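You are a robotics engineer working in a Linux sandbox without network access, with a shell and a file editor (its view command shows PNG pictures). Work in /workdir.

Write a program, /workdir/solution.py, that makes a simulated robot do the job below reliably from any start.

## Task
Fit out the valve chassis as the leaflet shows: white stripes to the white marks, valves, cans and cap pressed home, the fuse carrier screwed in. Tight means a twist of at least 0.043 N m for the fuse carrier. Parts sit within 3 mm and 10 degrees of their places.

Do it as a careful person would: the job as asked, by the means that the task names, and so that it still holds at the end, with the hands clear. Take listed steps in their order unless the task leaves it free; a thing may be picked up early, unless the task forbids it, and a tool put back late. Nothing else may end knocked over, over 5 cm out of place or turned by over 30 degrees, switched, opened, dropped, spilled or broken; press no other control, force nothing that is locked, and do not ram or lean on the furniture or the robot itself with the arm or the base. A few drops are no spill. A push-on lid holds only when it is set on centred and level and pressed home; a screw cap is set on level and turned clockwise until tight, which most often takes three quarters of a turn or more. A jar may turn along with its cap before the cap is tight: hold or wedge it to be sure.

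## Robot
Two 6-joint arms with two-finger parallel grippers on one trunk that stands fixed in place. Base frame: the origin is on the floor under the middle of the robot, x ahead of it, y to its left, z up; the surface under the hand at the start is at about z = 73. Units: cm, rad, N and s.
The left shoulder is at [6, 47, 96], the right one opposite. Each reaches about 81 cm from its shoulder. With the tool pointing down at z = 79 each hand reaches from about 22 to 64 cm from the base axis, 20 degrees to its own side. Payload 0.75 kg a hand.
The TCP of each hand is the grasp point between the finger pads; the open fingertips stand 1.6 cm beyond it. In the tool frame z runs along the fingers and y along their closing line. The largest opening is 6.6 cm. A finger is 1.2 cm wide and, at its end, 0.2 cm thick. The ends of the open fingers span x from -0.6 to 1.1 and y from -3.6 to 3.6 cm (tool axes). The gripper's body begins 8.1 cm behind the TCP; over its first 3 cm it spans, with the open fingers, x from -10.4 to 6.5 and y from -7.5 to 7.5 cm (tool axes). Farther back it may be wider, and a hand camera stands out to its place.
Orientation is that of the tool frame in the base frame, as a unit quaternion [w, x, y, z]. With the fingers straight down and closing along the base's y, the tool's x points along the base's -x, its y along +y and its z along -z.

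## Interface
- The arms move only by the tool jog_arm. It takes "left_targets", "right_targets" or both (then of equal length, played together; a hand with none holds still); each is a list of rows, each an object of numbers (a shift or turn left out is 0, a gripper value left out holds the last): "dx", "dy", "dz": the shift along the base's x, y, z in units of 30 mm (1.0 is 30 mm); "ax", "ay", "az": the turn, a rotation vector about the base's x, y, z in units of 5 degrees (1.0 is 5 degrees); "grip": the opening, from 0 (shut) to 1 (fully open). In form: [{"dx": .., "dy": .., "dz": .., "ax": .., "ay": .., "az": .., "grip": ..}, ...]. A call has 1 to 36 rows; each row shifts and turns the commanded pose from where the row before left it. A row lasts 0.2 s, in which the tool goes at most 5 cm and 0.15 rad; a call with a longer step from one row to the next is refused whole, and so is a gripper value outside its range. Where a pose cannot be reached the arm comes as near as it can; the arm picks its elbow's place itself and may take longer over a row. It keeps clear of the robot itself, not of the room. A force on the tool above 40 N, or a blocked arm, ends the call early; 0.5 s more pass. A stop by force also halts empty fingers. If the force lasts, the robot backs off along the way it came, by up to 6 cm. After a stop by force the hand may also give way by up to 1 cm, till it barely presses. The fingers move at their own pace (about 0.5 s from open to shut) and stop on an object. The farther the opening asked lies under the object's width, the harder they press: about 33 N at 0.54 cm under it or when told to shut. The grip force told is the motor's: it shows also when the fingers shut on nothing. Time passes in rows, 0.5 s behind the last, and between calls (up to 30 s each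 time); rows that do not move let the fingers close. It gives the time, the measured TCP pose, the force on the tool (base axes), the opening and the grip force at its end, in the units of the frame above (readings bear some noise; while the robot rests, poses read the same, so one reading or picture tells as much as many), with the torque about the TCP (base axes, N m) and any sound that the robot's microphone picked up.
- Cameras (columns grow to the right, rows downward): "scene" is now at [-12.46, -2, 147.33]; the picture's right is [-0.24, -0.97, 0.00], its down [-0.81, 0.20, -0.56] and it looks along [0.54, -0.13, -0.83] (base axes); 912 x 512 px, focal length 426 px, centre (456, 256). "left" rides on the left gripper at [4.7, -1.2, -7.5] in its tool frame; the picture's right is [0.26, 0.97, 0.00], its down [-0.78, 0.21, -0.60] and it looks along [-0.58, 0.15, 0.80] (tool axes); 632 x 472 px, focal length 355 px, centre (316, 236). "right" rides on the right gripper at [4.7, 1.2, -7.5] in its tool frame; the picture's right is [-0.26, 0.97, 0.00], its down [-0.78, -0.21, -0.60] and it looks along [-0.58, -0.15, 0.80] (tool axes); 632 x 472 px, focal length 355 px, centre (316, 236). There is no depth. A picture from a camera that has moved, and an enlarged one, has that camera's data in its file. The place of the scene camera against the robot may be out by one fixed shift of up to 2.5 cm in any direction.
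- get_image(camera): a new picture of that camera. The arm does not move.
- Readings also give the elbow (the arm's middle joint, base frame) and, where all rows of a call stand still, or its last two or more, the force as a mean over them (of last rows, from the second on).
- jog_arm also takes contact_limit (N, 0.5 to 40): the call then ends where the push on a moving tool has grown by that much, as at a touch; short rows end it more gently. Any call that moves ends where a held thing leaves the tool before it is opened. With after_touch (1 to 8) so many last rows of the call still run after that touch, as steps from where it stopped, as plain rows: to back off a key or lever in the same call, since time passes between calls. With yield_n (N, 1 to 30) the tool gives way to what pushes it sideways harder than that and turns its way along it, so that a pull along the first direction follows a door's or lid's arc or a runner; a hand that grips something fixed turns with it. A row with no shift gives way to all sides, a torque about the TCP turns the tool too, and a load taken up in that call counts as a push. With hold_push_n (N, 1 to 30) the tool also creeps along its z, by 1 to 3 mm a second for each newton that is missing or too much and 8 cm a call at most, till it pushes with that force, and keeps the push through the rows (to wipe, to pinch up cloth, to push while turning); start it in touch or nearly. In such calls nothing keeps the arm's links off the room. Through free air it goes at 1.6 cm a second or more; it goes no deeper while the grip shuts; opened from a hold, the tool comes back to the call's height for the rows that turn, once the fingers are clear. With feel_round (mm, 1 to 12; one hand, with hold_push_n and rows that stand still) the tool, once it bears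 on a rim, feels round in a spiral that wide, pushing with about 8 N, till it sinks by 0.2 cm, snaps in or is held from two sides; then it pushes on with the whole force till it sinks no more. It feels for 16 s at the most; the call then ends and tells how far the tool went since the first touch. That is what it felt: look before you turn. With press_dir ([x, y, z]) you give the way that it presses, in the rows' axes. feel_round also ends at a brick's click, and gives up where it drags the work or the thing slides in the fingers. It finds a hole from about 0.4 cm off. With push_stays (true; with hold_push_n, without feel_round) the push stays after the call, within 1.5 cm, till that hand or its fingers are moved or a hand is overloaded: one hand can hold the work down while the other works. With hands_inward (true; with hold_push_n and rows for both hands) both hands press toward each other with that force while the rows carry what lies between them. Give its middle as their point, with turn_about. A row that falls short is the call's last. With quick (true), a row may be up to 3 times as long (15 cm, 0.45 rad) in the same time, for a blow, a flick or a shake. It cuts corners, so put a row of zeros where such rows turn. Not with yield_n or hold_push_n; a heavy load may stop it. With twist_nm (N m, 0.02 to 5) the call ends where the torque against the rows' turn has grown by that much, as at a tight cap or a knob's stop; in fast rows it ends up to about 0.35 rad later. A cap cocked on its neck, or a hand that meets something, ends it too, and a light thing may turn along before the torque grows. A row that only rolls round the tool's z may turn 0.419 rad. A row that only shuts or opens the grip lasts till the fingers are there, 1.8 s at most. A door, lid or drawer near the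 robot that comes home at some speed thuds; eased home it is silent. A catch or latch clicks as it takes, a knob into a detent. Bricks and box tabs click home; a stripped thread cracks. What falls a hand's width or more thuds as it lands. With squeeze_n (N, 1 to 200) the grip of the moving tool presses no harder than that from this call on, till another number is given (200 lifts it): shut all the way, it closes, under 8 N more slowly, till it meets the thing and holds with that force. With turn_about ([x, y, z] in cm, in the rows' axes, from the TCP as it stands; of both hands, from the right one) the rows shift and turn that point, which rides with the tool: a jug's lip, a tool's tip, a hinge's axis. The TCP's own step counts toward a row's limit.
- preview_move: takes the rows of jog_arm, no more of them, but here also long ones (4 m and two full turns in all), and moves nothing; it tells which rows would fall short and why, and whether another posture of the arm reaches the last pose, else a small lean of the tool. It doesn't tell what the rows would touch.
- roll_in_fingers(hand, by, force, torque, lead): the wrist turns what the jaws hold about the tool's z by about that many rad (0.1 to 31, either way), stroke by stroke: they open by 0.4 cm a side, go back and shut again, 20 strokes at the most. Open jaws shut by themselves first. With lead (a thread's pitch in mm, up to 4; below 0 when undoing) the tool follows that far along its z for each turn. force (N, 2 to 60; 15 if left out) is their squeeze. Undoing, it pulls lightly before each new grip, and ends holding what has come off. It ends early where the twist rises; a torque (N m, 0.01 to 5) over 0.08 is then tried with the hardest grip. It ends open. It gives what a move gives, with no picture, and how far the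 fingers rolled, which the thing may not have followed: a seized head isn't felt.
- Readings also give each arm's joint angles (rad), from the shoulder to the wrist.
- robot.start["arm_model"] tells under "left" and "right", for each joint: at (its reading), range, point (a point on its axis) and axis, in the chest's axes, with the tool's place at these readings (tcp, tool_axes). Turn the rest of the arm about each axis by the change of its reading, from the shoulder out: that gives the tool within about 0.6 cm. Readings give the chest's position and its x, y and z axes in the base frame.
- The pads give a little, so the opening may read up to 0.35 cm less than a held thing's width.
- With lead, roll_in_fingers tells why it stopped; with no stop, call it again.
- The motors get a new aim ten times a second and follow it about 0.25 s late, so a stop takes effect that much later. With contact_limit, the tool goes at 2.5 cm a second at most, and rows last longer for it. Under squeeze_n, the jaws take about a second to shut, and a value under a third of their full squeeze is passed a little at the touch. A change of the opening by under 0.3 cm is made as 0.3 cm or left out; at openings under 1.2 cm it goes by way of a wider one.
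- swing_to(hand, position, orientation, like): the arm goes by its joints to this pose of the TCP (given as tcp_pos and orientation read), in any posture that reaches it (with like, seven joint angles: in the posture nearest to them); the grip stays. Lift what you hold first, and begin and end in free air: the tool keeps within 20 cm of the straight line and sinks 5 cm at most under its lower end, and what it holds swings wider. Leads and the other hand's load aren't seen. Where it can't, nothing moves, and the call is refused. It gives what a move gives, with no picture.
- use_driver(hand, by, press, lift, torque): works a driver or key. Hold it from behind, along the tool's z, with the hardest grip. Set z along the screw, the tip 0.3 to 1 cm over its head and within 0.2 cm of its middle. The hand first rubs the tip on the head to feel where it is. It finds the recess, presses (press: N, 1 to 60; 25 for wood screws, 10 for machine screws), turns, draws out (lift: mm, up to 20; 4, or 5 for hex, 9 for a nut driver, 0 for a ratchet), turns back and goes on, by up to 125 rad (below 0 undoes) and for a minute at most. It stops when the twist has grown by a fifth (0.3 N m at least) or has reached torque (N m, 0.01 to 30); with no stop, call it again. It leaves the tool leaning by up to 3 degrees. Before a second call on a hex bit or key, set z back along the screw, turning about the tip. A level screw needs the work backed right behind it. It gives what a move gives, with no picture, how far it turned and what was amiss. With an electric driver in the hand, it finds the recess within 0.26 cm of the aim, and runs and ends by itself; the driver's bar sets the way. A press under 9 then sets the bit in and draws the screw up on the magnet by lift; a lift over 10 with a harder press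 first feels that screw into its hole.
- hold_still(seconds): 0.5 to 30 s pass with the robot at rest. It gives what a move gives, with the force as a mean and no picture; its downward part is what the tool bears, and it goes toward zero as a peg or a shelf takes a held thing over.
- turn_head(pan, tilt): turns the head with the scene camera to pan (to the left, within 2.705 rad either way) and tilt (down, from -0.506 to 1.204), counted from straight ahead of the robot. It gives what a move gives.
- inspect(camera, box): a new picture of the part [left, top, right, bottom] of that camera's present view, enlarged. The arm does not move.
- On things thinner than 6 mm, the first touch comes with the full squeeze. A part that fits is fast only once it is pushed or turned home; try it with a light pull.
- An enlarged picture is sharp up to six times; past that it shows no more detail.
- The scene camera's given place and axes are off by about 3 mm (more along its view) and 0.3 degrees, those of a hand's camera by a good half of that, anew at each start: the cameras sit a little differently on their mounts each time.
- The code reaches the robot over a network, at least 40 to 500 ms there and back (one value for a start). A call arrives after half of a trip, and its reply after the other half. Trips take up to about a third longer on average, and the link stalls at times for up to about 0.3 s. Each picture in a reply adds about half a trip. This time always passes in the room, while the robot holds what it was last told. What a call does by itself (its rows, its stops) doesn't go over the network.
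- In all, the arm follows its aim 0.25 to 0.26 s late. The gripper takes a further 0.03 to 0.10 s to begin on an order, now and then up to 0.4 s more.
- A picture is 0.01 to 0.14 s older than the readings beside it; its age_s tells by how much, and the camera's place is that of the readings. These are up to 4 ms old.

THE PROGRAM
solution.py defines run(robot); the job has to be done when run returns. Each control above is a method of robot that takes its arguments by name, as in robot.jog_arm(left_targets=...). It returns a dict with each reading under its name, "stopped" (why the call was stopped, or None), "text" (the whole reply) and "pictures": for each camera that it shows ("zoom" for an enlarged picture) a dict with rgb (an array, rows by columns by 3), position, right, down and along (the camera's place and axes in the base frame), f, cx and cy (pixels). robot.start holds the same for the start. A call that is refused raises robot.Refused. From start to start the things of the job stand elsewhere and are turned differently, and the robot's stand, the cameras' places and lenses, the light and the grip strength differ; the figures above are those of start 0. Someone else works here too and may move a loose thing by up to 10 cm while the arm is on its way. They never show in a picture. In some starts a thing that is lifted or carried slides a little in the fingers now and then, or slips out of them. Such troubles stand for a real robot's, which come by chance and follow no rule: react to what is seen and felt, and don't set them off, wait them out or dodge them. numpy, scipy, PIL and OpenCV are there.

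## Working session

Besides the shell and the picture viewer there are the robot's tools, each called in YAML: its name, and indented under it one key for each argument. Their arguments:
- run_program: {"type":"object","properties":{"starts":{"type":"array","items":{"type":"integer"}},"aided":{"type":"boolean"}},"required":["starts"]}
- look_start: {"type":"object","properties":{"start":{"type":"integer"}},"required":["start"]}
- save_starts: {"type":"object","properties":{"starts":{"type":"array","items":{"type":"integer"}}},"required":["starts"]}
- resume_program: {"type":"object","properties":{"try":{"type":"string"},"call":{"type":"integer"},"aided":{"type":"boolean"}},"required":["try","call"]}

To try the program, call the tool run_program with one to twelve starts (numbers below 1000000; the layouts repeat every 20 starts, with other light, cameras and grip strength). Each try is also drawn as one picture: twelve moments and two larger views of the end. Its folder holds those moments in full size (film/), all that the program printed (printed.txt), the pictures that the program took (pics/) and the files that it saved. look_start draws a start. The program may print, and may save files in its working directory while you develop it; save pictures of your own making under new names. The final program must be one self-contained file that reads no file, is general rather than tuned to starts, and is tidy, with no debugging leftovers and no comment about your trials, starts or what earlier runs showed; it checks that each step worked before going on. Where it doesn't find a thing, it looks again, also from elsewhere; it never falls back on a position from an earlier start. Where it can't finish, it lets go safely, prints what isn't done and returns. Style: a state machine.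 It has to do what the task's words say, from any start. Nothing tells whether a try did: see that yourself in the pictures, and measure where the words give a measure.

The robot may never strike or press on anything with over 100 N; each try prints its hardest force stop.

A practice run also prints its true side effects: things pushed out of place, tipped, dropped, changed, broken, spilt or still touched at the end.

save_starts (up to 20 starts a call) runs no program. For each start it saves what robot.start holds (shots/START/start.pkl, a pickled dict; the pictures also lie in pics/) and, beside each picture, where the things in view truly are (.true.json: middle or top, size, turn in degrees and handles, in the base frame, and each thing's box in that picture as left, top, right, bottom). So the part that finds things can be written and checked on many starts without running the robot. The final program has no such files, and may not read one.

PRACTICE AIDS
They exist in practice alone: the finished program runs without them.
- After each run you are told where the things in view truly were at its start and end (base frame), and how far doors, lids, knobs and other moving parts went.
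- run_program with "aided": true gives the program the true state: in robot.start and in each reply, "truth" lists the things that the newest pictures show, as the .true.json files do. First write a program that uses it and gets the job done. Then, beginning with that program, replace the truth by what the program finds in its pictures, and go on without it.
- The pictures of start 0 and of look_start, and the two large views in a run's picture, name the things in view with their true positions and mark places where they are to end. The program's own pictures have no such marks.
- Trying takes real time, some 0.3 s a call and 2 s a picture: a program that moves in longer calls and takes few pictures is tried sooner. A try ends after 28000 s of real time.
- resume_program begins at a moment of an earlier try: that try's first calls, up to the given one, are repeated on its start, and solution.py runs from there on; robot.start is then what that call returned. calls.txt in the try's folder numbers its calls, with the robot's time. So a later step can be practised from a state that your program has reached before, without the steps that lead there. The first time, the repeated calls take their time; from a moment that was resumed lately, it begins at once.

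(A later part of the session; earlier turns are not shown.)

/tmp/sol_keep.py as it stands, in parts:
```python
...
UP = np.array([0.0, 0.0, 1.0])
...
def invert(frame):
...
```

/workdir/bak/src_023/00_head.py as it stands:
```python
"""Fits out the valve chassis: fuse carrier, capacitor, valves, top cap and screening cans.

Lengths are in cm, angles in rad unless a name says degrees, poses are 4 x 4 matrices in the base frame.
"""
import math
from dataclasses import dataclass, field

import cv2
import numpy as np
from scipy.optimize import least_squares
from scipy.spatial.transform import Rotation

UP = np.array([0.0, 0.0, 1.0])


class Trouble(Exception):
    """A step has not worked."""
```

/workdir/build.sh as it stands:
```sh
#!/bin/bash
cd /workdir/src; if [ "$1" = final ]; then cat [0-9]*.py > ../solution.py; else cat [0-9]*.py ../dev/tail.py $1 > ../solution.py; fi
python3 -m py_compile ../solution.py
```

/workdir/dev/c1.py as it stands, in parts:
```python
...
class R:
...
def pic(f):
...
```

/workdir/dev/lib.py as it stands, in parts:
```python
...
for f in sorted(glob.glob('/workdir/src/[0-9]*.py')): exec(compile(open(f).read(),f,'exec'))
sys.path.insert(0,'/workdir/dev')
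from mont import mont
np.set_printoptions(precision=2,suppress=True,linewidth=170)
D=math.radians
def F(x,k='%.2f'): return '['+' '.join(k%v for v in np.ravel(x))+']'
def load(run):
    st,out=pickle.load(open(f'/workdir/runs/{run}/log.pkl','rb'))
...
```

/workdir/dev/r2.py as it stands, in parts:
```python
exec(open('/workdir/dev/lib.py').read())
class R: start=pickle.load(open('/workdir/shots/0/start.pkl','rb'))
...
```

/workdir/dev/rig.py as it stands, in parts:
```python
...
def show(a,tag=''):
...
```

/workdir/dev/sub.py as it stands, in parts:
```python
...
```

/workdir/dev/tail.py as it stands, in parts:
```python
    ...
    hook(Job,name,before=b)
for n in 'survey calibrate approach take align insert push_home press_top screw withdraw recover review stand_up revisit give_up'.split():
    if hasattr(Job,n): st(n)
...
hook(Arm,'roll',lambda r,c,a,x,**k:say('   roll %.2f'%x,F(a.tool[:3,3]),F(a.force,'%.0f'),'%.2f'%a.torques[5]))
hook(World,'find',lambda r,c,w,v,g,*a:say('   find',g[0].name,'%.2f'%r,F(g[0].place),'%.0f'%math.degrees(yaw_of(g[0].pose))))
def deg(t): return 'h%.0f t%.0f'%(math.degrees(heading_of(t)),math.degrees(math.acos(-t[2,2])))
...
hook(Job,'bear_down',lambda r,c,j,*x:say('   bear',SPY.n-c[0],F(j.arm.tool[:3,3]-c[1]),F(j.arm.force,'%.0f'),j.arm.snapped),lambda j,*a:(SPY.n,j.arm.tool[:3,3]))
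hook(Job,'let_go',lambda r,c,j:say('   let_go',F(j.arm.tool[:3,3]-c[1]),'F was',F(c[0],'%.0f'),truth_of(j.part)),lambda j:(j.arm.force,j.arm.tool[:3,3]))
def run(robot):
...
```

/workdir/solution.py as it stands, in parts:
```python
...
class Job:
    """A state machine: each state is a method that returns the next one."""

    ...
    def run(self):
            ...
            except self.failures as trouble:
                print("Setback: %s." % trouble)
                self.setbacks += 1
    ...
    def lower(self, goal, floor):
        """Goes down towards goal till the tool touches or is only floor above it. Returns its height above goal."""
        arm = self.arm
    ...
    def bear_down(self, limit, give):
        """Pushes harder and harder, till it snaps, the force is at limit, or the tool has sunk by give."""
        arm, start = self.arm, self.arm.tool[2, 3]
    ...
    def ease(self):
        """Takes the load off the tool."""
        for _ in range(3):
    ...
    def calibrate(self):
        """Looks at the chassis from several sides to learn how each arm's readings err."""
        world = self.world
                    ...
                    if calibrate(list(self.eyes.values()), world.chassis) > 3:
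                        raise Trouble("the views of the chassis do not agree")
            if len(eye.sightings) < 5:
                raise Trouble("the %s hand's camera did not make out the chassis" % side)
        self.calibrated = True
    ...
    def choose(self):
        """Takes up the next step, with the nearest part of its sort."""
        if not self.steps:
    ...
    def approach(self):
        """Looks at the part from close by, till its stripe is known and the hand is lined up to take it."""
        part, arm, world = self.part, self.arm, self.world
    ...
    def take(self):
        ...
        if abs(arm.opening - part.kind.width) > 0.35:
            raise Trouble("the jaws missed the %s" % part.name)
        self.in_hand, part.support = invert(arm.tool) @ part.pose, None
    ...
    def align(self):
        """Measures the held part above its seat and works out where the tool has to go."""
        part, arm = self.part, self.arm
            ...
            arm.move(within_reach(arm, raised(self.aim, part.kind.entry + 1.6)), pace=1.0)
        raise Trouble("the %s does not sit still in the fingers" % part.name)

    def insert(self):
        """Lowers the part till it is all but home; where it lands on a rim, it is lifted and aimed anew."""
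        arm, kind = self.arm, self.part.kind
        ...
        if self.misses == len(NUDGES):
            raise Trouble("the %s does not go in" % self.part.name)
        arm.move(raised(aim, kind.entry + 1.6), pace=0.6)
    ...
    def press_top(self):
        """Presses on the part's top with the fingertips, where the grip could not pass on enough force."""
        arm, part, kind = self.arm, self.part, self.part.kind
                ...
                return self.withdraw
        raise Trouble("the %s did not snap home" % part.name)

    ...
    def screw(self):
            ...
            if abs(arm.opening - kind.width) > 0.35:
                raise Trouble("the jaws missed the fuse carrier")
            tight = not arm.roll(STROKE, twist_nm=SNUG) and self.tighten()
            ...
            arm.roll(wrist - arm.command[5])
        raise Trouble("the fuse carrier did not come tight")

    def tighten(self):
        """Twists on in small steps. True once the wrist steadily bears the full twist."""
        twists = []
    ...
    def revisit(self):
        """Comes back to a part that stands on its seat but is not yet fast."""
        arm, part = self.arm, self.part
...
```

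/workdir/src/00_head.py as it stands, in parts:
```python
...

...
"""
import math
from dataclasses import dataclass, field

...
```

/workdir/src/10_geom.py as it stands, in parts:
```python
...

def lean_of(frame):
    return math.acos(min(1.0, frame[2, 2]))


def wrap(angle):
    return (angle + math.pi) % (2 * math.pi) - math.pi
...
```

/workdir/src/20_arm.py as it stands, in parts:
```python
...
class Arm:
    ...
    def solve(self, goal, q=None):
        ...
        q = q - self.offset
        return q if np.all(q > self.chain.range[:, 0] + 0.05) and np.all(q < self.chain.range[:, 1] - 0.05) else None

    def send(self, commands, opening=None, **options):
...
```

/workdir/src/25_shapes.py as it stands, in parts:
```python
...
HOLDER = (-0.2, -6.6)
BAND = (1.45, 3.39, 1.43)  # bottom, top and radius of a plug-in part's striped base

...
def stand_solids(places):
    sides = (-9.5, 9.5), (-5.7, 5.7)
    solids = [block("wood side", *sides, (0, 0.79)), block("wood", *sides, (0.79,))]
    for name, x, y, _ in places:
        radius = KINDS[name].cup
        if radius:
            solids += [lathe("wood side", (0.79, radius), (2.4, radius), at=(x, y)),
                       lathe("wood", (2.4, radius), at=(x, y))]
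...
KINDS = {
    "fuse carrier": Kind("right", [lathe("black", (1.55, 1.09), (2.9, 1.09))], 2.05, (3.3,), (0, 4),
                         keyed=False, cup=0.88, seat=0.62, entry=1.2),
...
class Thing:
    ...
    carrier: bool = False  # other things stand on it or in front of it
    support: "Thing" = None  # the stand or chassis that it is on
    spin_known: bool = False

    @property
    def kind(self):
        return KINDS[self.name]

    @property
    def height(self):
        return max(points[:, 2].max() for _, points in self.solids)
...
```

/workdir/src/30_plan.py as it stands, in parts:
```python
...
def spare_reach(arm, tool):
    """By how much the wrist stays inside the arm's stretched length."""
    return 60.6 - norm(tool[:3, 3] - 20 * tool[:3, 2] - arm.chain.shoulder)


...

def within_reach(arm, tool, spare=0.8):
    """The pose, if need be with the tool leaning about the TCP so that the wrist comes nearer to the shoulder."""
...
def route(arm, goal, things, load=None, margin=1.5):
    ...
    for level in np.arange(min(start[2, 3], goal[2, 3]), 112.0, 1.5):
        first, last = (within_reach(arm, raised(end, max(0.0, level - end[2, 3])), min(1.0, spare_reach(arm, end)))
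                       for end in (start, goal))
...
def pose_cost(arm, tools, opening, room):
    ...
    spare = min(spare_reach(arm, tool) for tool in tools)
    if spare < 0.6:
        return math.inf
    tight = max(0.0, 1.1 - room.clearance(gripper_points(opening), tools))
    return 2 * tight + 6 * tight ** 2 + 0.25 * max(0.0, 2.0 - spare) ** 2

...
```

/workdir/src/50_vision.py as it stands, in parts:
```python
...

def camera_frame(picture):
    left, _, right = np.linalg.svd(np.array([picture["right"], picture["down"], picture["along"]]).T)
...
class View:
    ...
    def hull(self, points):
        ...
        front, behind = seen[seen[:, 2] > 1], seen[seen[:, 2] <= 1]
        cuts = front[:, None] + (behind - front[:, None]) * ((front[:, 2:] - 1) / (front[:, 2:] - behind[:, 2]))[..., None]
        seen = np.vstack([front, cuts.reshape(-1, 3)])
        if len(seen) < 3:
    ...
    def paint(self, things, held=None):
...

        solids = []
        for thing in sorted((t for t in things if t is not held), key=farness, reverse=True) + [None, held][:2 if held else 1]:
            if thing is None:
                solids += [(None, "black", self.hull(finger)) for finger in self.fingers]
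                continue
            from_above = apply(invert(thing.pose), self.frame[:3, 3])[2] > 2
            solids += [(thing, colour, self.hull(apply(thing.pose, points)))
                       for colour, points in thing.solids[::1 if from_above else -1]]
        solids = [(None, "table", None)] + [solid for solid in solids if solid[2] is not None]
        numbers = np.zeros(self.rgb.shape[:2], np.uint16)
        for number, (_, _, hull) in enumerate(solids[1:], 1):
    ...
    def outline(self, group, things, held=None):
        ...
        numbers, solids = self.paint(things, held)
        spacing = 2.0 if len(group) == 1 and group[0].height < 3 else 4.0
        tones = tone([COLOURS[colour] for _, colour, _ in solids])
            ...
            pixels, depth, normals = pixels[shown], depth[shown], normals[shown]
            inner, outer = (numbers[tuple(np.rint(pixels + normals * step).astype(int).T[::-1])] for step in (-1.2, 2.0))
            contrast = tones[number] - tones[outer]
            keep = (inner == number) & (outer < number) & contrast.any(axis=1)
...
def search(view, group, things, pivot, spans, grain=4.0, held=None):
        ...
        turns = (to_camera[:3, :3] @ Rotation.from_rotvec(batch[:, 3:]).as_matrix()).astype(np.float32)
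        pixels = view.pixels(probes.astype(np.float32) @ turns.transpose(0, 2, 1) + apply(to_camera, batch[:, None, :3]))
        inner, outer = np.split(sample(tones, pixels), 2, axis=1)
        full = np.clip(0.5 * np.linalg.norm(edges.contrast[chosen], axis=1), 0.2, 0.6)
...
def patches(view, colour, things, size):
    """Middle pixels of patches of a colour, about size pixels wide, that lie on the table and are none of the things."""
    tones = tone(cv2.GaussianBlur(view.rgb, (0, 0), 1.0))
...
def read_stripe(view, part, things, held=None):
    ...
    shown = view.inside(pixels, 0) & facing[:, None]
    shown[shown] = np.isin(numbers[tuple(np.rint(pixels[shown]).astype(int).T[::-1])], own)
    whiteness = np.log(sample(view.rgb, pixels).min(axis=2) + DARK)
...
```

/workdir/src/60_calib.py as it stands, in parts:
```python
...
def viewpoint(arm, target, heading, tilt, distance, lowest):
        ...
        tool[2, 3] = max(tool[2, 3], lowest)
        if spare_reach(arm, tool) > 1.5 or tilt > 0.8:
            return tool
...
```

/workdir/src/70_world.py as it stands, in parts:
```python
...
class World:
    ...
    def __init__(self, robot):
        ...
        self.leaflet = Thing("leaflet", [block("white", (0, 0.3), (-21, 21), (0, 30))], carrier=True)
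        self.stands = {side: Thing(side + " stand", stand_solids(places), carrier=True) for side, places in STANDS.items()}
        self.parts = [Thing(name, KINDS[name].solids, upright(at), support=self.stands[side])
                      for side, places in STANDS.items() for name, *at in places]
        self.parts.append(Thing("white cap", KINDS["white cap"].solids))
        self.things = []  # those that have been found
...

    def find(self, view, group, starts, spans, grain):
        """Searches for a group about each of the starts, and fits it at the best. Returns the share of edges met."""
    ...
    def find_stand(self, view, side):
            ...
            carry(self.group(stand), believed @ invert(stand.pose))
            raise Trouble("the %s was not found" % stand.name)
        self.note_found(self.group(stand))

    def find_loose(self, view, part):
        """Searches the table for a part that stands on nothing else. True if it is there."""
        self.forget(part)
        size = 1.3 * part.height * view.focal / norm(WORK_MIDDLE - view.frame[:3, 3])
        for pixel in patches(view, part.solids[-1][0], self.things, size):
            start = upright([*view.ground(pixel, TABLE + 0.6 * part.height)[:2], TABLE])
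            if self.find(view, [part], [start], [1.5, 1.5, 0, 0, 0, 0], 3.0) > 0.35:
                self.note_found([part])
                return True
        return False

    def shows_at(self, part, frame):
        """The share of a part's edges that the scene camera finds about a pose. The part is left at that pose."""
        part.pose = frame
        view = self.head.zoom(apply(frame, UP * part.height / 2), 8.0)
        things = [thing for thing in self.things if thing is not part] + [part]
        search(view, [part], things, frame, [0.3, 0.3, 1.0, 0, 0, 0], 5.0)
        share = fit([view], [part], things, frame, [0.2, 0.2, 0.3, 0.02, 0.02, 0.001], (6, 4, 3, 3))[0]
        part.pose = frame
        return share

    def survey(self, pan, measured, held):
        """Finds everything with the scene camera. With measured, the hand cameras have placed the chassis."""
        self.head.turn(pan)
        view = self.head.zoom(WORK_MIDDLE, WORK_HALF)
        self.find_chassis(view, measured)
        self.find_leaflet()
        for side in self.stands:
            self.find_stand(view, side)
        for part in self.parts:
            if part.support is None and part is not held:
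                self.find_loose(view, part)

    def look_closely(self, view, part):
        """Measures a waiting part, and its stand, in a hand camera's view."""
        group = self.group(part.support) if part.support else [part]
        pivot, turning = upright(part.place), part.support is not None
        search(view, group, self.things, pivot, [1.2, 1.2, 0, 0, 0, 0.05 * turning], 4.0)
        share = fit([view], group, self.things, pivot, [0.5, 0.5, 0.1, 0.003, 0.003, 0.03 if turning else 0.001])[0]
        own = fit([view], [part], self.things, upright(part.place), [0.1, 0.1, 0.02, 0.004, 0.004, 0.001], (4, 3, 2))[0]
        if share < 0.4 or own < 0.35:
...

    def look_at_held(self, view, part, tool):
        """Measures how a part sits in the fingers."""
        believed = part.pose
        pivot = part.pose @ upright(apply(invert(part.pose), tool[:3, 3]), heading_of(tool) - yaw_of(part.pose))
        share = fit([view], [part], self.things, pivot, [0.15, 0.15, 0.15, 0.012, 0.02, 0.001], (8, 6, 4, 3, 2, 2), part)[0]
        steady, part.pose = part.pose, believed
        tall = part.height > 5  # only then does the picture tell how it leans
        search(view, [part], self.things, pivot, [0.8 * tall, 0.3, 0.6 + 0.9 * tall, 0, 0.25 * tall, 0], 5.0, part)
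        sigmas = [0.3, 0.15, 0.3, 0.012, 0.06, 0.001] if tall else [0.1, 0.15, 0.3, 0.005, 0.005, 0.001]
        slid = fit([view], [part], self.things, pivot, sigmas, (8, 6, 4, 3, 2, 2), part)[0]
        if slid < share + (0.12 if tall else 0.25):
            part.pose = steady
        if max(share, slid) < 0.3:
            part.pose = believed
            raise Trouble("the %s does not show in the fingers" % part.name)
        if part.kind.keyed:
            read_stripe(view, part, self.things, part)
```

```bash
cd /workdir && python3 - <<'EOF'
import sys; sys.path.insert(0,'/workdir/dev')
from sub import *
sub('src/10_geom.py',('''def lean_of(frame):
    return math.acos(min(1.0, frame[2, 2]))


''',''))
sub('dev/tail.py',("NAMES={","def lean_of(frame): return math.acos(min(1.0, frame[2, 2]))\nNAMES={"),
("revisit give_up'","revisit give_up seek finish put_back'"),
("hook(World,'find',","hook(World,'shows_at',lambda r,c,w,p,f:say('   shows',p.name,F(f[:3,3]),'%.2f'%r))\nhook(World,'find',"))
sub('dev/lib.py',("D=math.radians\n","D=math.radians\ndef lean_of(frame): return math.acos(min(1.0, frame[2, 2]))\n"))
sub('src/20_arm.py',('''        return q if np.all(q > self.chain.range[:, 0] + 0.05) and np.all(q < self.chain.range[:, 1] - 0.05) else None
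''','''        return q if np.all((q > self.chain.range[:, 0] + 0.03) & (q < self.chain.range[:, 1] - 0.03)) else None
'''))
sub('src/30_plan.py',('''    """By how much the wrist stays inside the arm's stretched length."""
    return 60.6 - norm(tool[:3, 3] - 20 * tool[:3, 2] - arm.chain.shoulder)
''','''    """By how much the wrist stays inside the arm's stretched length, and inside the forearm's from the lowest elbow."""
    wrist = tool[:3, 3] - 20 * tool[:3, 2] - arm.chain.shoulder
    return min(60.6 - norm(wrist), 31.0 - math.hypot(max(0.0, norm(wrist[:2]) - 28.9), max(0.0, 6.5 - wrist[2])))
'''),('spare=0.8)','spare=0.3)'),('if spare < 0.6:','if spare < 0.2:'),('0.25 * max(0.0, 2.0 - spare) ** 2','0.4 * max(0.0, 1.3 - spare) ** 2'),
('min(1.0, spare_reach(arm, end))','min(0.7, spare_reach(arm, end))'))
sub('src/60_calib.py',('spare_reach(arm, tool) > 1.5','spare_reach(arm, tool) > 1.2'))

sub('src/25_shapes.py',('''    support: "Thing" = None  # the stand or chassis that it is on
''','''    support: "Thing" = None  # the stand or chassis that it is on
    stand: "Thing" = None  # where it waits its turn, if not on the table
    slot: tuple = None  # its place on that stand, or on the table
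'''))
sub('src/70_world.py',('''        self.parts = [Thing(name, KINDS[name].solids, upright(at), support=self.stands[side])
                      for side, places in STANDS.items() for name, *at in places]
''','''        self.parts = [Thing(name, KINDS[name].solids, upright(at), support=stand, stand=stand, slot=at)
                      for side, stand in self.stands.items() for name, *at in STANDS[side]]
'''),
('''        self.stands = {side: Thing(side + " stand", stand_solids(places), carrier=True) for side, places in STANDS.items()}
''','''        self.stands = {side: Thing(side + " stand", stand_solids(STANDS[side]), carrier=True) for side in STANDS}
'''),
('''    def find(self, view, group,''','''    def waiting_place(self, part):
        return apply(part.stand.pose, part.slot) if part.stand else part.slot

    def find(self, view, group,'''))
between('src/70_world.py','    def find_loose','    def look_closely','''    def find_loose(self, view, part):
        """Searches the table for a part that can stand by itself. True if it is there."""
        self.forget(part)
        size = 1.3 * part.height * view.focal / norm(view.ground(view.centre, TABLE) - view.frame[:3, 3])
        for pixel in patches(view, part.solids[-1][0], self.things, size):
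            start = upright([*view.ground(pixel, TABLE + 0.6 * part.height)[:2], TABLE])
            if self.find(view, [part], [start], [1.5, 1.5, 0, 0, 0, 0], 3.0) > 0.35:
                part.stand, part.slot = None, part.place
                self.note_found([part])
                return True
        return False

    def shows_at(self, part, frame):
        """The share of a part's edges that the scene camera finds about a pose. The part is left at that pose."""
        part.pose = frame
        view = self.head.zoom(apply(frame, UP * part.height / 2), 8.0)
        things = [thing for thing in self.things if thing is not part] + [part]
        search(view, [part], things, frame, [0.3, 0.3, 1.0, 0, 0, 0], 5.0)
        share = fit([view], [part], things, frame, [0.2, 0.2, 0.3, 0.02, 0.02, 0.001], (6, 4, 3, 3))[0]
        part.pose = frame
        return share

    def find_dropped(self, part, seat):
        """Looks whether a part that has left the fingers stands on its seat or where it waited."""
        places = [(self.chassis, seat)]
        if part.stand:
            places.append((part.stand, upright(self.waiting_place(part), yaw_of(part.pose))))
        shares = [self.shows_at(part, frame) for _, frame in places]
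        if max(shares) > 0.5:
            part.support, part.pose = places[int(np.argmax(shares))]
            part.spin_known = False
            self.note_found([part])

    def survey(self, pan, measured, held):
        """Finds everything with the scene camera. With measured, the hand cameras have placed the chassis."""
        self.head.turn(pan)
        view = self.head.zoom(WORK_MIDDLE, WORK_HALF)
        self.find_chassis(view, measured)
        self.find_leaflet()
        for side in self.stands:
            self.find_stand(view, side)
        for part in self.parts:
            if part.support is None and part is not held and not part.kind.cup:
                self.find_loose(view, part)

''')
EOF
sed -n 1,75p src/80_job.py | head -5; awk 'length>120 {print FILENAME": "FNR": "length}' src/*.py
```

```text
# ---------------------------------------------------------------- the job

# Calibration views of the chassis for the right arm: aim beside its middle, heading and tilt in degrees, distance.
VIEWS = [(0, -3, 25, 10, 29), (0, 0, 70, 15, 24), (-2, -5, 85, 10, 21), (0, 6, 50, 32, 24), (2, 2, 35, 35, 20),
         (0, -4, -15, 15, 24), (2, -5, 35, -5, 20)]
src/50_vision.py: 58: 123
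src/50_vision.py: 71: 127
src/50_vision.py: 104: 121
src/50_vision.py: 146: 121
src/50_vision.py: 203: 121
src/70_world.py: 158: 124
src/80_job.py: 163: 129
src/80_job.py: 261: 121
```

```bash
cd /workdir && python3 - <<'EOF'
import sys; sys.path.insert(0,'/workdir/dev')
from sub import *
sub('src/25_shapes.py',('''    sides = (-9.5, 9.5), (-5.7, 5.7)
    solids = [block("wood side", *sides, (0, 0.79)), block("wood", *sides, (0.79,))]
''','''    sides = (-BOARD[0], BOARD[0]), (-BOARD[1], BOARD[1])
    solids = [block("wood side", *sides, (0, BOARD[2])), block("wood", *sides, (BOARD[2],))]
'''),('lathe("wood side", (0.79, radius)','lathe("wood side", (BOARD[2], radius)'),
('''BAND = (''','''BOARD = (9.5, 5.7, 0.79)  # half length, half width and thickness of a stand's board
BAND = ('''))
between('src/70_world.py','    def find_loose','    def look_closely','''    def standing_at(self, point):
        """The pose of a part that stands at a point, on a stand's board or on the table."""
        on_board = any(all(abs(apply(invert(stand.pose), point)[:2]) < BOARD[:2]) for stand in self.stands.values())
        return upright([*point[:2], TABLE + BOARD[2] * on_board])

    def likely_places(self, view, part):
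        """Where the view may show a loose part, the likeliest first. A small one goes by colour, a tall one by shape."""
        if part.height < 3:
            size = 1.3 * part.height * view.focal / norm(view.ground(view.centre, TABLE) - view.frame[:3, 3])
            return [view.ground(pixel, TABLE + 0.6 * part.height)
                    for pixel in patches(view, part.solids[-1][0], self.things, size)]
        last, rated = self.waiting_place(part), []
        for x, y in itertools.product(np.linspace(-12, 12, 7), repeat=2):
            part.pose = self.standing_at(last + [x, y, 0])
            score = search(view, [part], self.things + [part], part.pose, [2, 2, 0, 0, 0, 0], 3.0)
            if all(norm((thing.place - part.place)[:2]) > 3 for thing in self.things if not thing.carrier):
                rated.append((score, tuple(part.place)))
        return [np.array(place) for score, place in sorted(rated, reverse=True)[:2] if score > 0.5]

    def find_loose(self, view, part):
        """Searches for a part that can stand by itself. True if the view shows it."""
        self.forget(part)
        for place in self.likely_places(view, part):
            if self.find(view, [part], [self.standing_at(place)], [1.5, 1.5, 0, 0, 0, 0], 3.0) > 0.35:
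                part.support, part.stand, part.slot = None, None, part.place
                self.note_found([part])
                return True
        return False

    def shows_at(self, part, frame):
        """The share of a part's edges that the scene camera finds about a pose. The part is left at that pose."""
        part.pose = frame
        view = self.head.zoom(apply(frame, UP * part.height / 2), 8.0)
        things = [thing for thing in self.things if thing is not part] + [part]
        search(view, [part], things, frame, [0.3, 0.3, 1.0, 0, 0, 0], 5.0)
        share = fit([view], [part], things, frame, [0.2, 0.2, 0.3, 0.02, 0.02, 0.001], (6, 4, 3, 3))[0]
        part.pose = frame
        return share

    def locate(self, part, seat):
        """Looks for a part that may be astray: on its seat, in its slot, and round about."""
        yaw = yaw_of(part.pose)
        places = [(self.chassis, seat)]
        if part.stand:
            places.append((part.stand, upright(self.waiting_place(part), yaw)))
        shares = [self.shows_at(part, frame) for _, frame in places]
        if max(shares) > 0.55:
            part.support, part.pose = places[int(np.argmax(shares))]
        elif not part.kind.cup:
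            self.find_loose(self.head.zoom(WORK_MIDDLE, WORK_HALF), part)
            return
        else:
            part.support, part.pose = places[-1]  # the hand's camera has yet to confirm this
        part.spin_known = False
        self.note_found([part])

    def survey(self, pan, measured, in_use):
        """Finds all but the part in use with the scene camera. With measured, the hands have placed the chassis."""
        self.head.turn(pan)
        view = self.head.zoom(WORK_MIDDLE, WORK_HALF)
        self.find_chassis(view, measured)
        self.find_leaflet()
        for side in self.stands:
            self.find_stand(view, side)
        for part in self.parts:
            if part.support is None and part is not in_use:
                self.find_loose(view, part)

''')
sub('src/00_head.py',('import math\n','import itertools\nimport math\n'))
EOF
cat > dev/c2.py <<'EOF'
exec(open('/workdir/dev/c1.py').read().split('for f in')[0])
rng=np.random.default_rng(1)
for f in sorted(glob.glob('/workdir/runs/023_*/pics/00?_zoom.png')):
    w=World(R(pic(f))); w.survey(0,False,None); v=w.head.zoom(WORK_MIDDLE,WORK_HALF); out=[]
    for can in [p for p in w.parts if p.name=='can']:
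        true=can.pose; st,sl=can.stand,can.slot; can.slot=np.array(sl)+[*rng.uniform(-7,7,2),0]; t=time.time()
        ok=w.find_loose(v,can); out.append('%s %s %.1fs'%(ok,F(can.place-true[:3,3],'%.1f'),time.time()-t)); can.pose=true; can.stand,can.slot,can.support=st,sl,st; w.note_found([can])
    ghost=Thing('can',KINDS['can'].solids,stand=can.stand,slot=can.slot)
    print(f.split('/')[3],*out,'ghost',w.find_loose(v,ghost),flush=True)
EOF
python3 dev/c2.py
```

```text
023_start60 True [0.0 0.0 -0.0] 0.5s True [-0.0 -0.0 -0.0] 0.5s True [-0.0 0.0 -0.0] 0.5s ghost False
023_start61 True [-0.0 0.0 -0.0] 0.5s True [-0.0 0.0 -0.0] 0.5s True [-0.0 0.0 -0.0] 0.5s ghost True
023_start63 True [0.0 -0.0 -0.0] 0.5s True [-0.0 -0.0 -0.0] 0.5s True [-0.0 0.0 -0.0] 0.5s ghost False
023_start64 True [-0.0 -0.0 -0.0] 0.6s True [-0.0 0.0 -0.0] 0.6s True [-0.1 0.0 -0.0] 0.5s ghost False
023_start67 True [-0.0 -0.0 -0.0] 0.5s True [-0.0 -0.0 -0.0] 0.5s True [-0.0 0.0 -0.0] 0.5s ghost False
023_start68 True [-0.0 -0.0 -0.0] 0.5s True [-0.0 0.0 -0.0] 0.5s True [-0.0 0.0 -0.0] 0.5s ghost False
023_start71 True [-0.0 0.0 -0.0] 0.5s True [-0.0 0.0 -0.0] 0.5s True [-0.1 0.0 -0.0] 0.5s ghost True
023_start72 True [-0.0 -0.0 -0.0] 0.5s True [-0.0 0.0 -0.0] 0.5s True [-0.0 -0.0 -0.0] 0.5s ghost True
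023_start74 True [-0.0 0.0 -0.0] 0.5s True [-0.0 0.0 -0.0] 0.5s True [-0.1 0.0 -0.0] 0.5s ghost True
023_start75 True [-0.0 -0.0 -0.0] 0.5s True [-0.0 -0.0 -0.0] 0.5s True [-0.0 0.0 -0.0] 0.5s ghost False
023_start76 True [-0.0 -0.0 -0.0] 0.5s True [-0.0 0.0 -0.0] 0.5s True [-0.0 0.0 -0.0] 0.5s ghost False
023_start79 True [-0.0 -0.0 -0.0] 0.6s True [0.0 0.0 -0.0] 0.6s True [-0.0 -0.0 -0.0] 0.6s ghost False
```

```bash
cd /workdir && cat > dev/c2.py <<'EOF'
exec(open('/workdir/dev/c1.py').read().split('for f in')[0])
rng=np.random.default_rng(1)
def rate(w,v,p):
    w.forget(p); out=[]
    for pl in w.likely_places(v,p):
        s=w.find(v,[p],[w.standing_at(pl)],[1.5,1.5,0,0,0,0],3.0); out.append('%.2f/%.2f'%(search(v,[p],w.things+[p],p.pose,[0]*6,3.0),s))
    return out
for f in sorted(glob.glob('/workdir/runs/023_*/pics/00?_zoom.png')):
    w=World(R(pic(f))); w.survey(0,False,None); v=w.head.zoom(WORK_MIDDLE,WORK_HALF); out=[]
    for can in [p for p in w.parts if p.name=='can']:
        true=can.pose; out.append(rate(w,v,can)[0]); can.pose=true; w.note_found([can])
    ghost=Thing('can',KINDS['can'].solids,stand=can.stand,slot=can.slot)
    print(f.split('/')[3],*out,'ghost',rate(w,v,ghost),flush=True)
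EOF
python3 dev/c2.py
```

```text
023_start60 0.89/0.91 0.93/0.86 0.88/0.95 ghost ['0.60/0.31', '0.56/0.27']
023_start61 0.72/0.84 0.67/0.62 0.76/0.82 ghost ['0.62/0.39', '0.62/0.14']
023_start63 0.88/0.97 0.89/0.98 0.84/0.88 ghost []
023_start64 0.86/0.90 0.94/0.98 0.90/0.95 ghost []
023_start67 0.82/0.88 0.77/0.84 0.81/0.86 ghost []
023_start68 0.88/0.97 0.92/0.98 0.87/0.92 ghost ['0.46/0.28', '0.46/0.28']
023_start71 0.73/0.81 0.68/0.70 0.55/0.35 ghost ['0.55/0.35', '0.54/0.36']
023_start72 0.73/0.82 0.76/0.84 0.82/0.79 ghost ['0.56/0.40', '0.63/0.50']
023_start74 0.70/0.74 0.71/0.75 0.67/0.75 ghost ['0.65/0.43', '0.64/0.50']
023_start75 0.84/0.94 0.79/0.93 0.82/0.84 ghost []
023_start76 0.85/0.86 0.91/0.97 0.88/0.84 ghost ['0.56/0.35']
023_start79 0.88/0.89 0.86/0.98 0.82/0.77 ghost []
```

```bash
cd /workdir && python3 - <<'EOF'
import sys; sys.path.insert(0,'/workdir/dev')
from sub import *
sub('src/70_world.py',('sorted(rated, reverse=True)[:2] if score > 0.5]','sorted(rated, reverse=True)[:5] if score > 0.45]'),
('''            if self.find(view, [part], [self.standing_at(place)], [1.5, 1.5, 0, 0, 0, 0], 3.0) > 0.35:
''','''            share = self.find(view, [part], [self.standing_at(place)], [1.5, 1.5, 0, 0, 0, 0], 3.0)
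            if share > (0.35 if part.small else 0.55):
'''),('if part.height < 3:','if part.small:'),
('''        """Where the view may show a loose part, the likeliest first. A small one goes by colour, a tall one by shape."""''','''        """Where the view may show a loose part, the likeliest first: a small one by colour, a tall one by shape."""'''))
between('src/70_world.py','    def look_at_held',None,'''    def look_at_held(self, view, part, tool):
        """Measures how a part sits in the fingers: about as it was taken, or else after a slide."""
        believed, reaches = part.pose, (8, 6, 4, 3, 2, 2)
        pivot = part.pose @ upright(apply(invert(part.pose), tool[:3, 3]), heading_of(tool) - yaw_of(part.pose))
        share = fit([view], [part], self.things, pivot, [0.15, 0.15, 0.15, 0.012, 0.02, 0.001], reaches, part)[0]
        steady, part.pose = part.pose, believed
        if part.small:  # too little of it shows to tell how it leans
            spans, sigmas, margin = [0, 0.3, 0.6, 0, 0, 0], [0.1, 0.15, 0.3, 0.005, 0.005, 0.001], 0.25
        else:
            spans, sigmas, margin = [0.8, 0.3, 1.5, 0, 0.25, 0], [0.3, 0.15, 0.3, 0.012, 0.06, 0.001], 0.12
        search(view, [part], self.things, pivot, spans, 5.0, part)
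        slid = fit([view], [part], self.things, pivot, sigmas, reaches, part)[0]
        if slid < share + margin:
            part.pose = steady
        if max(share, slid) < 0.3:
            part.pose = believed
            raise Trouble("the %s does not show in the fingers" % part.name)
        if part.kind.keyed:
            read_stripe(view, part, self.things, part)


''')
sub('src/25_shapes.py',('''    @property
    def place(self):''','''    @property
    def small(self):
        return self.height < 3

    @property
    def place(self):'''))
sub('src/50_vision.py',('group[0].height < 3','group[0].small'),
('''        cuts = front[:, None] + (behind - front[:, None]) * ((front[:, 2:] - 1) / (front[:, 2:] - behind[:, 2]))[..., None]
''','''        shares = (front[:, 2:] - 1) / (front[:, 2:] - behind[:, 2])
        cuts = front[:, None] + (behind - front[:, None]) * shares[..., None]
'''),
('''        solids = []
        for thing in sorted((t for t in things if t is not held), key=farness, reverse=True) + [None, held][:2 if held else 1]:
            if thing is None:
                solids += [(None, "black", self.hull(finger)) for finger in self.fingers]
                continue
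            from_above = apply(invert(thing.pose), self.frame[:3, 3])[2] > 2
            solids += [(thing, colour, self.hull(apply(thing.pose, points)))
                       for colour, points in thing.solids[::1 if from_above else -1]]
        solids = [(None, "table", None)] + [solid for solid in solids if solid[2] is not None]
''','''        def hulls(thing):
            from_above = apply(invert(thing.pose), self.frame[:3, 3])[2] > 2
            return [(thing, colour, self.hull(apply(thing.pose, points)))
                    for colour, points in thing.solids[::1 if from_above else -1]]

        standing = sorted((thing for thing in things if thing is not held), key=farness, reverse=True)
        solids = [solid for thing in standing for solid in hulls(thing)]
        solids += [(None, "black", self.hull(finger)) for finger in self.fingers] + (hulls(held) if held else [])
        solids = [(None, "table", None)] + [solid for solid in solids if solid[2] is not None]
'''),
('''            inner, outer = (numbers[tuple(np.rint(pixels + normals * step).astype(int).T[::-1])] for step in (-1.2, 2.0))
''','''            inner, outer = (nearest(numbers, pixels + normals * step) for step in (-1.2, 2.0))
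'''),
('''np.isin(numbers[tuple(np.rint(pixels[shown]).astype(int).T[::-1])], own)''','np.isin(nearest(numbers, pixels[shown]), own)'),
('''def camera_frame(''','''def nearest(image, pixels):
    return image[tuple(np.rint(pixels).astype(int).T[::-1])]


def camera_frame('''),
('''        pixels = view.pixels(probes.astype(np.float32) @ turns.transpose(0, 2, 1) + apply(to_camera, batch[:, None, :3]))
''','''        shifts = apply(to_camera, batch[:, None, :3])
        pixels = view.pixels(probes.astype(np.float32) @ turns.transpose(0, 2, 1) + shifts)
'''),
('''"""Middle pixels of patches of a colour, about size pixels wide, that lie on the table and are none of the things."""''','''"""Middles of patches of a colour, about size pixels wide, that lie on the table and are none of the things."""'''))
EOF
cat > src/80_job.py <<'EOF'
# ---------------------------------------------------------------- the job

# Calibration views of the chassis for the right arm: aim beside its middle, heading and tilt in degrees, distance.
VIEWS = [(0, -3, 25, 10, 29), (0, 0, 70, 15, 24), (-2, -5, 85, 10, 21), (0, 6, 50, 32, 24), (2, 2, 35, 35, 20),
         (0, -4, -15, 15, 24), (2, -5, 35, -5, 20)]
SEARCH_AIMS = [(42, 28), (60, 30), (58, 12), (38, 10)]  # places on the table at which the left hand's camera seeks
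PANS = (0.0, 0.0, 0.25, -0.25, 0.0)  # of the head, try by try; after so many setbacks a step is given up
NUDGES = [(0, 0), (0.15, 0), (-0.15, 0), (0, 0.15), (0, -0.15), (0.3, 0), (-0.3, 0)]  # of the aim, try by try
TOUCH = 3.5  # newtons that show a touch
FIRMEST = 36.0  # newtons of the hardest press
STROKE = 2.4  # of the wrist, when it screws
SNUG = 0.075  # N m of twist that end a stroke
TIGHT = 0.10  # N m at the wrist: the fuse carrier's 0.043, the wrist's own friction, and a margin


class Job:
    """A state machine: each state is a method that returns the next one."""

    def __init__(self, robot):
        self.failures = Trouble, robot.Refused
        self.world = World(robot)
        self.arms = {side: Arm(robot, side) for side in ("right", "left")}
        self.eyes = {side: Eye(arm) for side, arm in self.arms.items()}
        self.parked = set()
        self.calibrated = False
        self.steps = list(STEPS)  # those not yet done
        self.fitted = {}  # the uppermost part at each place of the chassis
        self.unsure = []  # parts on the chassis that may not be fast
        self.setbacks = 0  # in the present step
        self.misses = 0  # of the present seat
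        self.arm = self.part = self.grasp = None
        self.in_hand = None  # the held part's pose in the tool frame
        self.aim = None  # the tool's pose when the held part is home

    def run(self):
        state = self.survey
        while state:
            try:
                state = state()
            except self.failures as trouble:
                print("Setback: %s." % trouble)
                self.setbacks += 1
                state = self.recover if self.setbacks < len(PANS) else self.give_up

    # ------------------------------------------------------------ helpers

    @property
    def seat(self):
        return self.world.chassis.pose @ upright([*self.steps[0][1], self.part.kind.seat])

    @property
    def held(self):
        return None if self.in_hand is None else self.part

    @property
    def screwing(self):
        return self.part.name == "fuse carrier"

    def jaws_fit(self):
        return abs(self.arm.opening - self.part.kind.width) < 0.35

    def travel(self, goal, opening=None, margin=1.5):
        things = [thing for thing in self.world.things if thing is not self.held]
        load = apply(self.in_hand, skin(self.part)) if self.held else None
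        self.parked.discard(self.arm.side)
        self.arm.follow(route(self.arm, goal, things, load, margin), opening)

    def park(self, arm):
        if arm.side in self.parked:
            return
        goal = tool_pose([34, 42 * arm.sign, 98], 0, 0.17)
        if arm is self.arm:
            self.travel(goal, margin=2.5)
        arm.swing(goal)
        self.parked.add(arm.side)

    def park_both(self):
        for arm in self.arms.values():
            self.park(arm)

    def work_with(self, side):
        for other in self.arms.values():
            if other.side != side:
                self.park(other)
        self.arm = self.arms[side]

    def look(self):
        view = self.eyes[self.arm.side].look()
        if self.held:
            self.part.pose = self.arm.tool @ self.in_hand
        return view

    def lower(self, goal, floor):
        """Goes down towards goal till the tool touches or is only floor above it. Returns its height above goal."""
        arm = self.arm
        for _ in range(50):
            height = arm.tool[2, 3] - goal[2, 3]
            if height < floor or arm.force[2] > TOUCH or arm.snapped:
                break
            in_between = 2.4 < height < self.part.kind.entry - 1
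            arm.move(raised(goal, height - (0.7 if in_between else 0.25)), pace=0.5, rest=False)
        return height

    def bear_down(self, limit, give):
        """Pushes harder and harder, till it snaps, the force is at limit, or the tool has sunk by give."""
        arm, start = self.arm, self.arm.tool[2, 3]
        for _ in range(16):
            if arm.snapped or arm.force[2] > limit - 1.5 or start - arm.tool[2, 3] > give:
                break
            if not arm.push(min(arm.force[2] + 4.5, limit)):
                break

    def ease(self):
        """Takes the load off the tool."""
        for _ in range(3):
            if norm(self.arm.force) > 5:
                self.arm.push(max(1.5, self.arm.force[2] - 18))

    def let_go(self, support, frame):
        """Opens the jaws; step by step on a part that is not fast, which a sudden release may flick away."""
        for gap in [RELEASE_GAP] if self.arm.snapped else [-0.05, 0.3, 0.65, RELEASE_GAP]:
            self.arm.grip(self.part.kind.width + gap)
        self.part.support, self.part.pose, self.in_hand = support, frame, None

    def tighten(self):
        """Twists on in small steps. True once the wrist steadily bears the full twist."""
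        twists = []
        for _ in range(14):
            self.arm.roll(0.04, still=2, squeeze_n=14)
            twists.append(-self.arm.torques[5])
            if len(twists) >= 3 and min(twists[-2:]) > 1.4 * TIGHT:
                return True
            if len(twists) >= 7 and np.median(twists[-5:]) > TIGHT:
                return True
        return False

    def clear_hand(self):
        """Raises the working hand out of the work, keeping hold of a part that is still in it."""
        arm = self.arm
        if arm is None or arm.side in self.parked:
            return
        arm.send([arm.command] * 3)
        if self.held and not self.jaws_fit():
            self.in_hand = None
        if self.part and not self.held and arm.opening < self.part.kind.width + 0.5:
            arm.grip(self.part.kind.width + RELEASE_GAP, squeeze_n=200)
        arm.move(within_reach(arm, raised(arm.tool, np.clip(TABLE + 22 - arm.tool[2, 3], 1, 14))), pace=1.2)

    def put_back(self):
        """Sets a held part down where it waited."""
        if not self.held:
            return
        arm, pick = self.arm, self.grasp.pick
        down = shifted(pick, self.world.waiting_place(self.part) - (pick @ self.in_hand)[:3, 3])
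        self.travel(within_reach(arm, raised(down, 2.6)))
        arm.settle(within_reach(arm, raised(down, 1.8)))
        arm.snapped = False
        self.lower(down, 0.0)
        self.let_go(self.part.stand, arm.tool @ self.in_hand)

    def next_step(self):
        self.fitted[self.steps.pop(0)[1]] = self.part
        self.part, self.setbacks = None, 0

    # ------------------------------------------------------------ states: finding things

    def survey(self):
        """Finds everything with the scene camera, with the hands out of its way."""
        world, part = self.world, self.part
        self.park_both()
        if self.held:
            part.pose = self.arm.tool @ self.in_hand
        world.survey(PANS[self.setbacks], self.calibrated, part)
        if part and not self.held and part.support is not world.chassis:
            world.locate(part, self.seat)
        return self.choose if self.calibrated else self.calibrate

    def calibrate(self):
        """Looks at the chassis from several sides to learn how each arm's readings err."""
        world = self.world
        for eye in self.eyes.values():
            eye.sightings.clear()
        for side, eye in self.eyes.items():
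            self.work_with(side)
            mirror = -eye.arm.sign
            for x, y, heading, tilt, distance in VIEWS:
                target = apply(world.chassis.pose, [x, y * mirror, 0])
                heading, tilt = math.radians(heading * mirror), math.radians(tilt)
                self.travel(viewpoint(eye.arm, target, heading, tilt, distance, TABLE + 16), OPENING, margin=2.5)
                doubt = (0.25, 0.12, 0.06)[min(len(eye.sightings), 2)]
                if sight_chassis(eye, eye.look(), world.chassis, world.things, doubt):
                    if calibrate(list(self.eyes.values()), world.chassis) > 3:
                        raise Trouble("the views of the chassis do not agree")
            if len(eye.sightings) < 5:
                raise Trouble("the %s hand's camera did not make out the chassis" % side)
        self.calibrated, self.setbacks = True, 0
        return self.survey

    def choose(self):
        """Takes up the next step, with the nearest part of its sort."""
        if not self.steps:
            return self.review
        name, world = self.steps[0][0], self.world
        if self.part is None:
            waiting = [part for part in world.parts if part.name == name and part.support is not world.chassis]
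            self.part = min(waiting, key=lambda part: part.place[0])
        self.work_with(self.part.kind.side)
        self.misses = 0
        if self.part not in world.things:
            return self.seek
        if self.part.support is world.chassis:
            return self.revisit
        return self.bring if self.held else self.approach

    def seek(self):
        """Looks down on the table with the hand's camera for a loose part that the scene camera does not show."""
        arm = self.arm
        for x, y in SEARCH_AIMS:
            target = np.array([x, y * arm.sign, TABLE])
            self.travel(viewpoint(arm, target, bearing(arm, target), 0.1, 36, TABLE + 18), OPENING, margin=2.5)
            if self.world.find_loose(self.look(), self.part):
                return self.approach
        raise Trouble("the %s was not found" % self.part.name)

    # ------------------------------------------------------------ states: fetching a part

    def approach(self):
        """Looks at the part from close by, till its stripe is known and the hand is lined up to take it."""
        part, arm, world = self.part, self.arm, self.world
        front = yaw_of(part.pose)
        for swing in (0.0, 0.9, -0.9, 1.5, -1.5, 0.0):
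            settled = part.spin_known or not part.kind.keyed
            self.grasp = plan_grasp(arm, part, self.seat, world.things, None if settled else front + swing)
            self.travel(within_reach(arm, backed_off(self.grasp.pick, STANDOFF)), part.kind.width + PICK_GAP)
            before = part.pose
            world.look_closely(self.look(), part)
            change = difference(part.pose, before)
            if settled and norm(change[:3]) < 0.8 and abs(change[5]) < 0.2:
                correction = upright(part.place, change[5] * part.kind.keyed) @ pose(point=-before[:3, 3])
                self.grasp.pick = within_reach(arm, correction @ self.grasp.pick, 0.1)
                return self.take
        raise Trouble("the hand could not be lined up with the %s" % part.name)

    def take(self):
        part, arm, pick = self.part, self.arm, self.grasp.pick
        arm.move(within_reach(arm, backed_off(pick, 4.0)), pace=1.2)
        arm.move(backed_off(pick, 1.2), pace=0.8)
        arm.settle(pick, 0.1)
        arm.grip(0.0, squeeze_n=200)
        arm.send([arm.command])
        if not self.jaws_fit():
            raise Trouble("the jaws missed the %s" % part.name)
        self.in_hand, part.support = invert(arm.tool) @ part.pose, None
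        arm.move(within_reach(arm, raised(arm.tool, 2.3)), pace=0.5)
        return self.bring

    def bring(self):
        seat = self.seat
        if not self.part.kind.keyed:
            seat = upright(seat[:3, 3], yaw_of(self.grasp.place @ self.in_hand))
        self.aim = seat @ invert(self.in_hand)
        self.travel(within_reach(self.arm, raised(self.aim, self.part.kind.entry + 1.6)))
        return self.align

    # ------------------------------------------------------------ states: fitting it

    def align(self):
        """Measures the held part above its seat and works out where the tool has to go."""
        part, arm = self.part, self.arm
        for _ in range(4):
            if not self.jaws_fit():
                raise Trouble("the %s has left the fingers" % part.name)
            view = self.look()
            self.world.look_at_held(view, part, arm.tool)
            self.in_hand = invert(arm.tool) @ part.pose
            self.world.look_at_chassis(view, self.seat, part)
            seat = self.seat if part.kind.keyed else upright(self.seat[:3, 3], yaw_of(self.aim @ self.in_hand))
            before, self.aim = self.aim, seat @ invert(self.in_hand)
            change = difference(self.aim, before)
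            if norm(change[:3]) < 0.6 and norm(change[3:]) < 0.1:
                return self.insert
            arm.move(within_reach(arm, raised(self.aim, part.kind.entry + 1.6)), pace=1.0)
        raise Trouble("the %s does not sit still in the fingers" % part.name)

    def insert(self):
        """Lowers the part till it is all but home; where it lands on a rim, it is lifted and aimed anew."""
        arm, kind = self.arm, self.part.kind
        aim = within_reach(arm, shifted(self.aim, rot(UP * heading_of(self.aim)) @ [*NUDGES[self.misses], 0]), 0.1)
        arm.snapped = False
        arm.move(raised(aim, kind.entry + 0.9), pace=0.6)
        arm.settle(raised(aim, kind.entry + 0.35))
        for _ in range(4):
            if self.lower(aim, -0.4 if self.screwing else -0.6) < 0.55 or self.screwing:
                break
            self.bear_down(10.0, 0.15)
        if arm.tool[2, 3] - aim[2, 3] < 0.55:
            return self.set_on_thread if self.screwing else self.push_home
        self.misses += 1
        if self.misses == len(NUDGES):
            raise Trouble("the %s does not go in" % self.part.name)
        arm.move(raised(aim, kind.entry + 1.6), pace=0.6)
        return self.align

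    def push_home(self):
        self.bear_down(self.part.kind.hold, 0.4)
        self.ease()
        self.let_go(self.world.chassis, self.seat)
        return self.withdraw if self.arm.snapped else self.press_top

    def press_top(self):
        """Presses on the part's top with the fingertips, where the grip could not pass on enough force."""
        arm, part, kind = self.arm, self.part, self.part.kind
        tips = tool_pose(part.place + UP * (part.height - kind.press_below), heading_of(self.aim), tilt_of(self.aim))
        tips = shifted(tips, -tips[:3, :3] @ [0.8, 0, 1.55])
        arm.move(raised(arm.tool, tips[2, 3] + 1.6 - arm.tool[2, 3]), pace=1.0)
        for _ in range(2):
            arm.move(raised(tips, 1.4), opening=kind.press_opening)
            arm.settle(raised(tips, 0.6), 0.1)
            self.lower(tips, -0.6)
            self.bear_down(FIRMEST, 0.6)
            self.ease()
            if arm.snapped:
                return self.withdraw
        raise Trouble("the %s did not snap home" % part.name)

    def set_on_thread(self):
        self.arm.move(self.arm.tool)
        self.let_go(self.world.chassis, self.seat)
        return self.screw

    def screw(self):
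        """Turns the fuse carrier stroke by stroke with the wrist alone; the light grip slips before the thread does."""
        arm, kind = self.arm, self.part.kind
        middle = tool_pose(self.seat[:3, 3] + UP * kind.grips[0], heading_of(self.aim), 0)
        start = within_reach(arm, middle) @ upright([0, 0, 0], -STROKE / 2)
        arm.move(start)
        for _ in range(12):
            error = difference(start, arm.tool)
            if norm(error[:2]) > 0.15 or abs(error[2]) > 0.3:
                arm.settle(start, 0.1)
            wrist = arm.command[5]
            arm.grip(0.0, squeeze_n=10)
            if not self.jaws_fit():
                self.part.support = None
                raise Trouble("the jaws missed the fuse carrier")
            tight = not arm.roll(STROKE, twist_nm=SNUG) and self.tighten()
            arm.grip(kind.width + RELEASE_GAP, squeeze_n=200)
            if tight:
                return self.withdraw
            arm.roll(wrist - arm.command[5])
        raise Trouble("the fuse carrier did not come tight")

    def withdraw(self):
        arm, part = self.arm, self.part
        self.next_step()
        rise = max(1.5, part.place[2] + part.height + 2.6 - arm.tool[2, 3])
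        arm.move(within_reach(arm, raised(arm.tool, rise)), pace=1.2)
        if part.name == "fuse carrier":
            arm.swing(within_reach(arm, tool_pose(arm.tool[:3, 3] + UP * 3, heading_of(self.aim), 0.3)))
        return self.choose

    # ------------------------------------------------------------ states: setbacks and the end

    def recover(self):
        self.clear_hand()
        return self.survey

    def revisit(self):
        """Comes back to a part that stands on its seat but is not yet fast."""
        arm, part = self.arm, self.part
        self.aim = plan_grasp(arm, part, self.seat, self.world.things).place
        above = raised(self.aim, max(3.0, part.height - part.kind.grips[0] + 3))
        self.travel(within_reach(arm, above), part.kind.width + RELEASE_GAP)
        self.world.look_at_chassis(self.look(), self.seat)
        arm.snapped = False
        return self.screw if self.screwing else self.press_top

    def give_up(self):
        """Leaves the present step. The job goes on only if its part at least stands on its seat."""
        if self.part is None or self.part.support is not self.world.chassis:
            return self.finish
        self.unsure.append(self.part)
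        self.next_step()
        return self.recover

    def review(self):
        """Checks with the scene camera that the fitted parts are still on their seats."""
        self.park_both()
        self.world.survey(PANS[self.setbacks], True, None)
        for part in self.fitted.values():
            if self.world.shows_at(part, part.pose) < 0.3 and part not in self.unsure:
                self.unsure.append(part)
        return self.finish

    def finish(self):
        """Sets down what is still held, gets the hands clear and tells how the job stands."""
        for action in (self.clear_hand, self.put_back, self.clear_hand, self.park_both):
            try:
                action()
            except self.failures as trouble:
                print("While ending: %s." % trouble)
        if self.steps:
            print("Not fitted: %s." % ", ".join(name for name, _ in self.steps))
        if self.unsure:
            print("Not seen to be fast: %s." % ", ".join(part.name for part in self.unsure))
        if not self.steps and not self.unsure:
            print("The chassis is fitted out.")
        return None


def run(robot):
    Job(robot).run()
EOF
sed -i "s/hook(Job,'let_go',lambda r,c,j:/hook(Job,'let_go',lambda r,c,j,*a:/; s/truth_of(j.part)),lambda j:(j.arm.force/truth_of(j.part)),lambda j,*a:(j.arm.force/" dev/tail.py; ./build.sh; awk 'length>120 {print FILENAME": "FNR": "length}' src/*.py; python3 -m pyflakes solution.py 2>&1 | head -5; time python3 dev/p1.py 2.5 0 1 8 9 14 19 | grep -v "s$"; python3 - <<'EOF'
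exec(open('/workdir/dev/lib.py').read())
class R: start=pickle.load(open('/workdir/shots/0/start.pkl','rb'))
for side in ('left','right'):
  arm=Arm(R,side)
  for x,y in SEARCH_AIMS:
    t=np.array([x,y*arm.sign,TABLE]); v=viewpoint(arm,t,bearing(arm,t),.1,36,TABLE+18); print(v[:3,3],tilt_of(v),arm.reaches(v))
EOF
```

```text
python3.13: No module named pyflakes
1 fuse carrier  2.56 grip 3.3 t 0 h  94 h  39 clear 0.69 1.25 reach 6.9 0.5
9 capacitor     5.84 grip 6.6 t25 h  89 h  23 clear 0.34 3.38 reach 0.8 2.7
14 fuse carrier  2.93 grip 3.3 t 4 h 106 h  39 clear 0.70 1.32 reach 7.9 1.8
19 fuse carrier  2.73 grip 3.3 t 0 h  64 h  39 clear 0.63 1.25 reach 8.9 0.4
[33.34 32.57 98.63] 0.09999999999999945 True
[50.66 32.94 98.63] 0.09999999999999945 True
[49.88 17.46 98.63] 0.09999999999999945 True
[31.6  17.4  98.63] 0.09999999999999945 True
[ 33.34 -32.57  98.63] 0.09999999999999945 True
[ 50.66 -32.94  98.63] 0.09999999999999945 True
[ 49.88 -17.47  98.63] 0.09999999999999945 True
[ 31.6  -17.4   98.63] 0.09999999999999945 True
real	0m29.599s
user	0m29.139s
sys	0m0.597s
```

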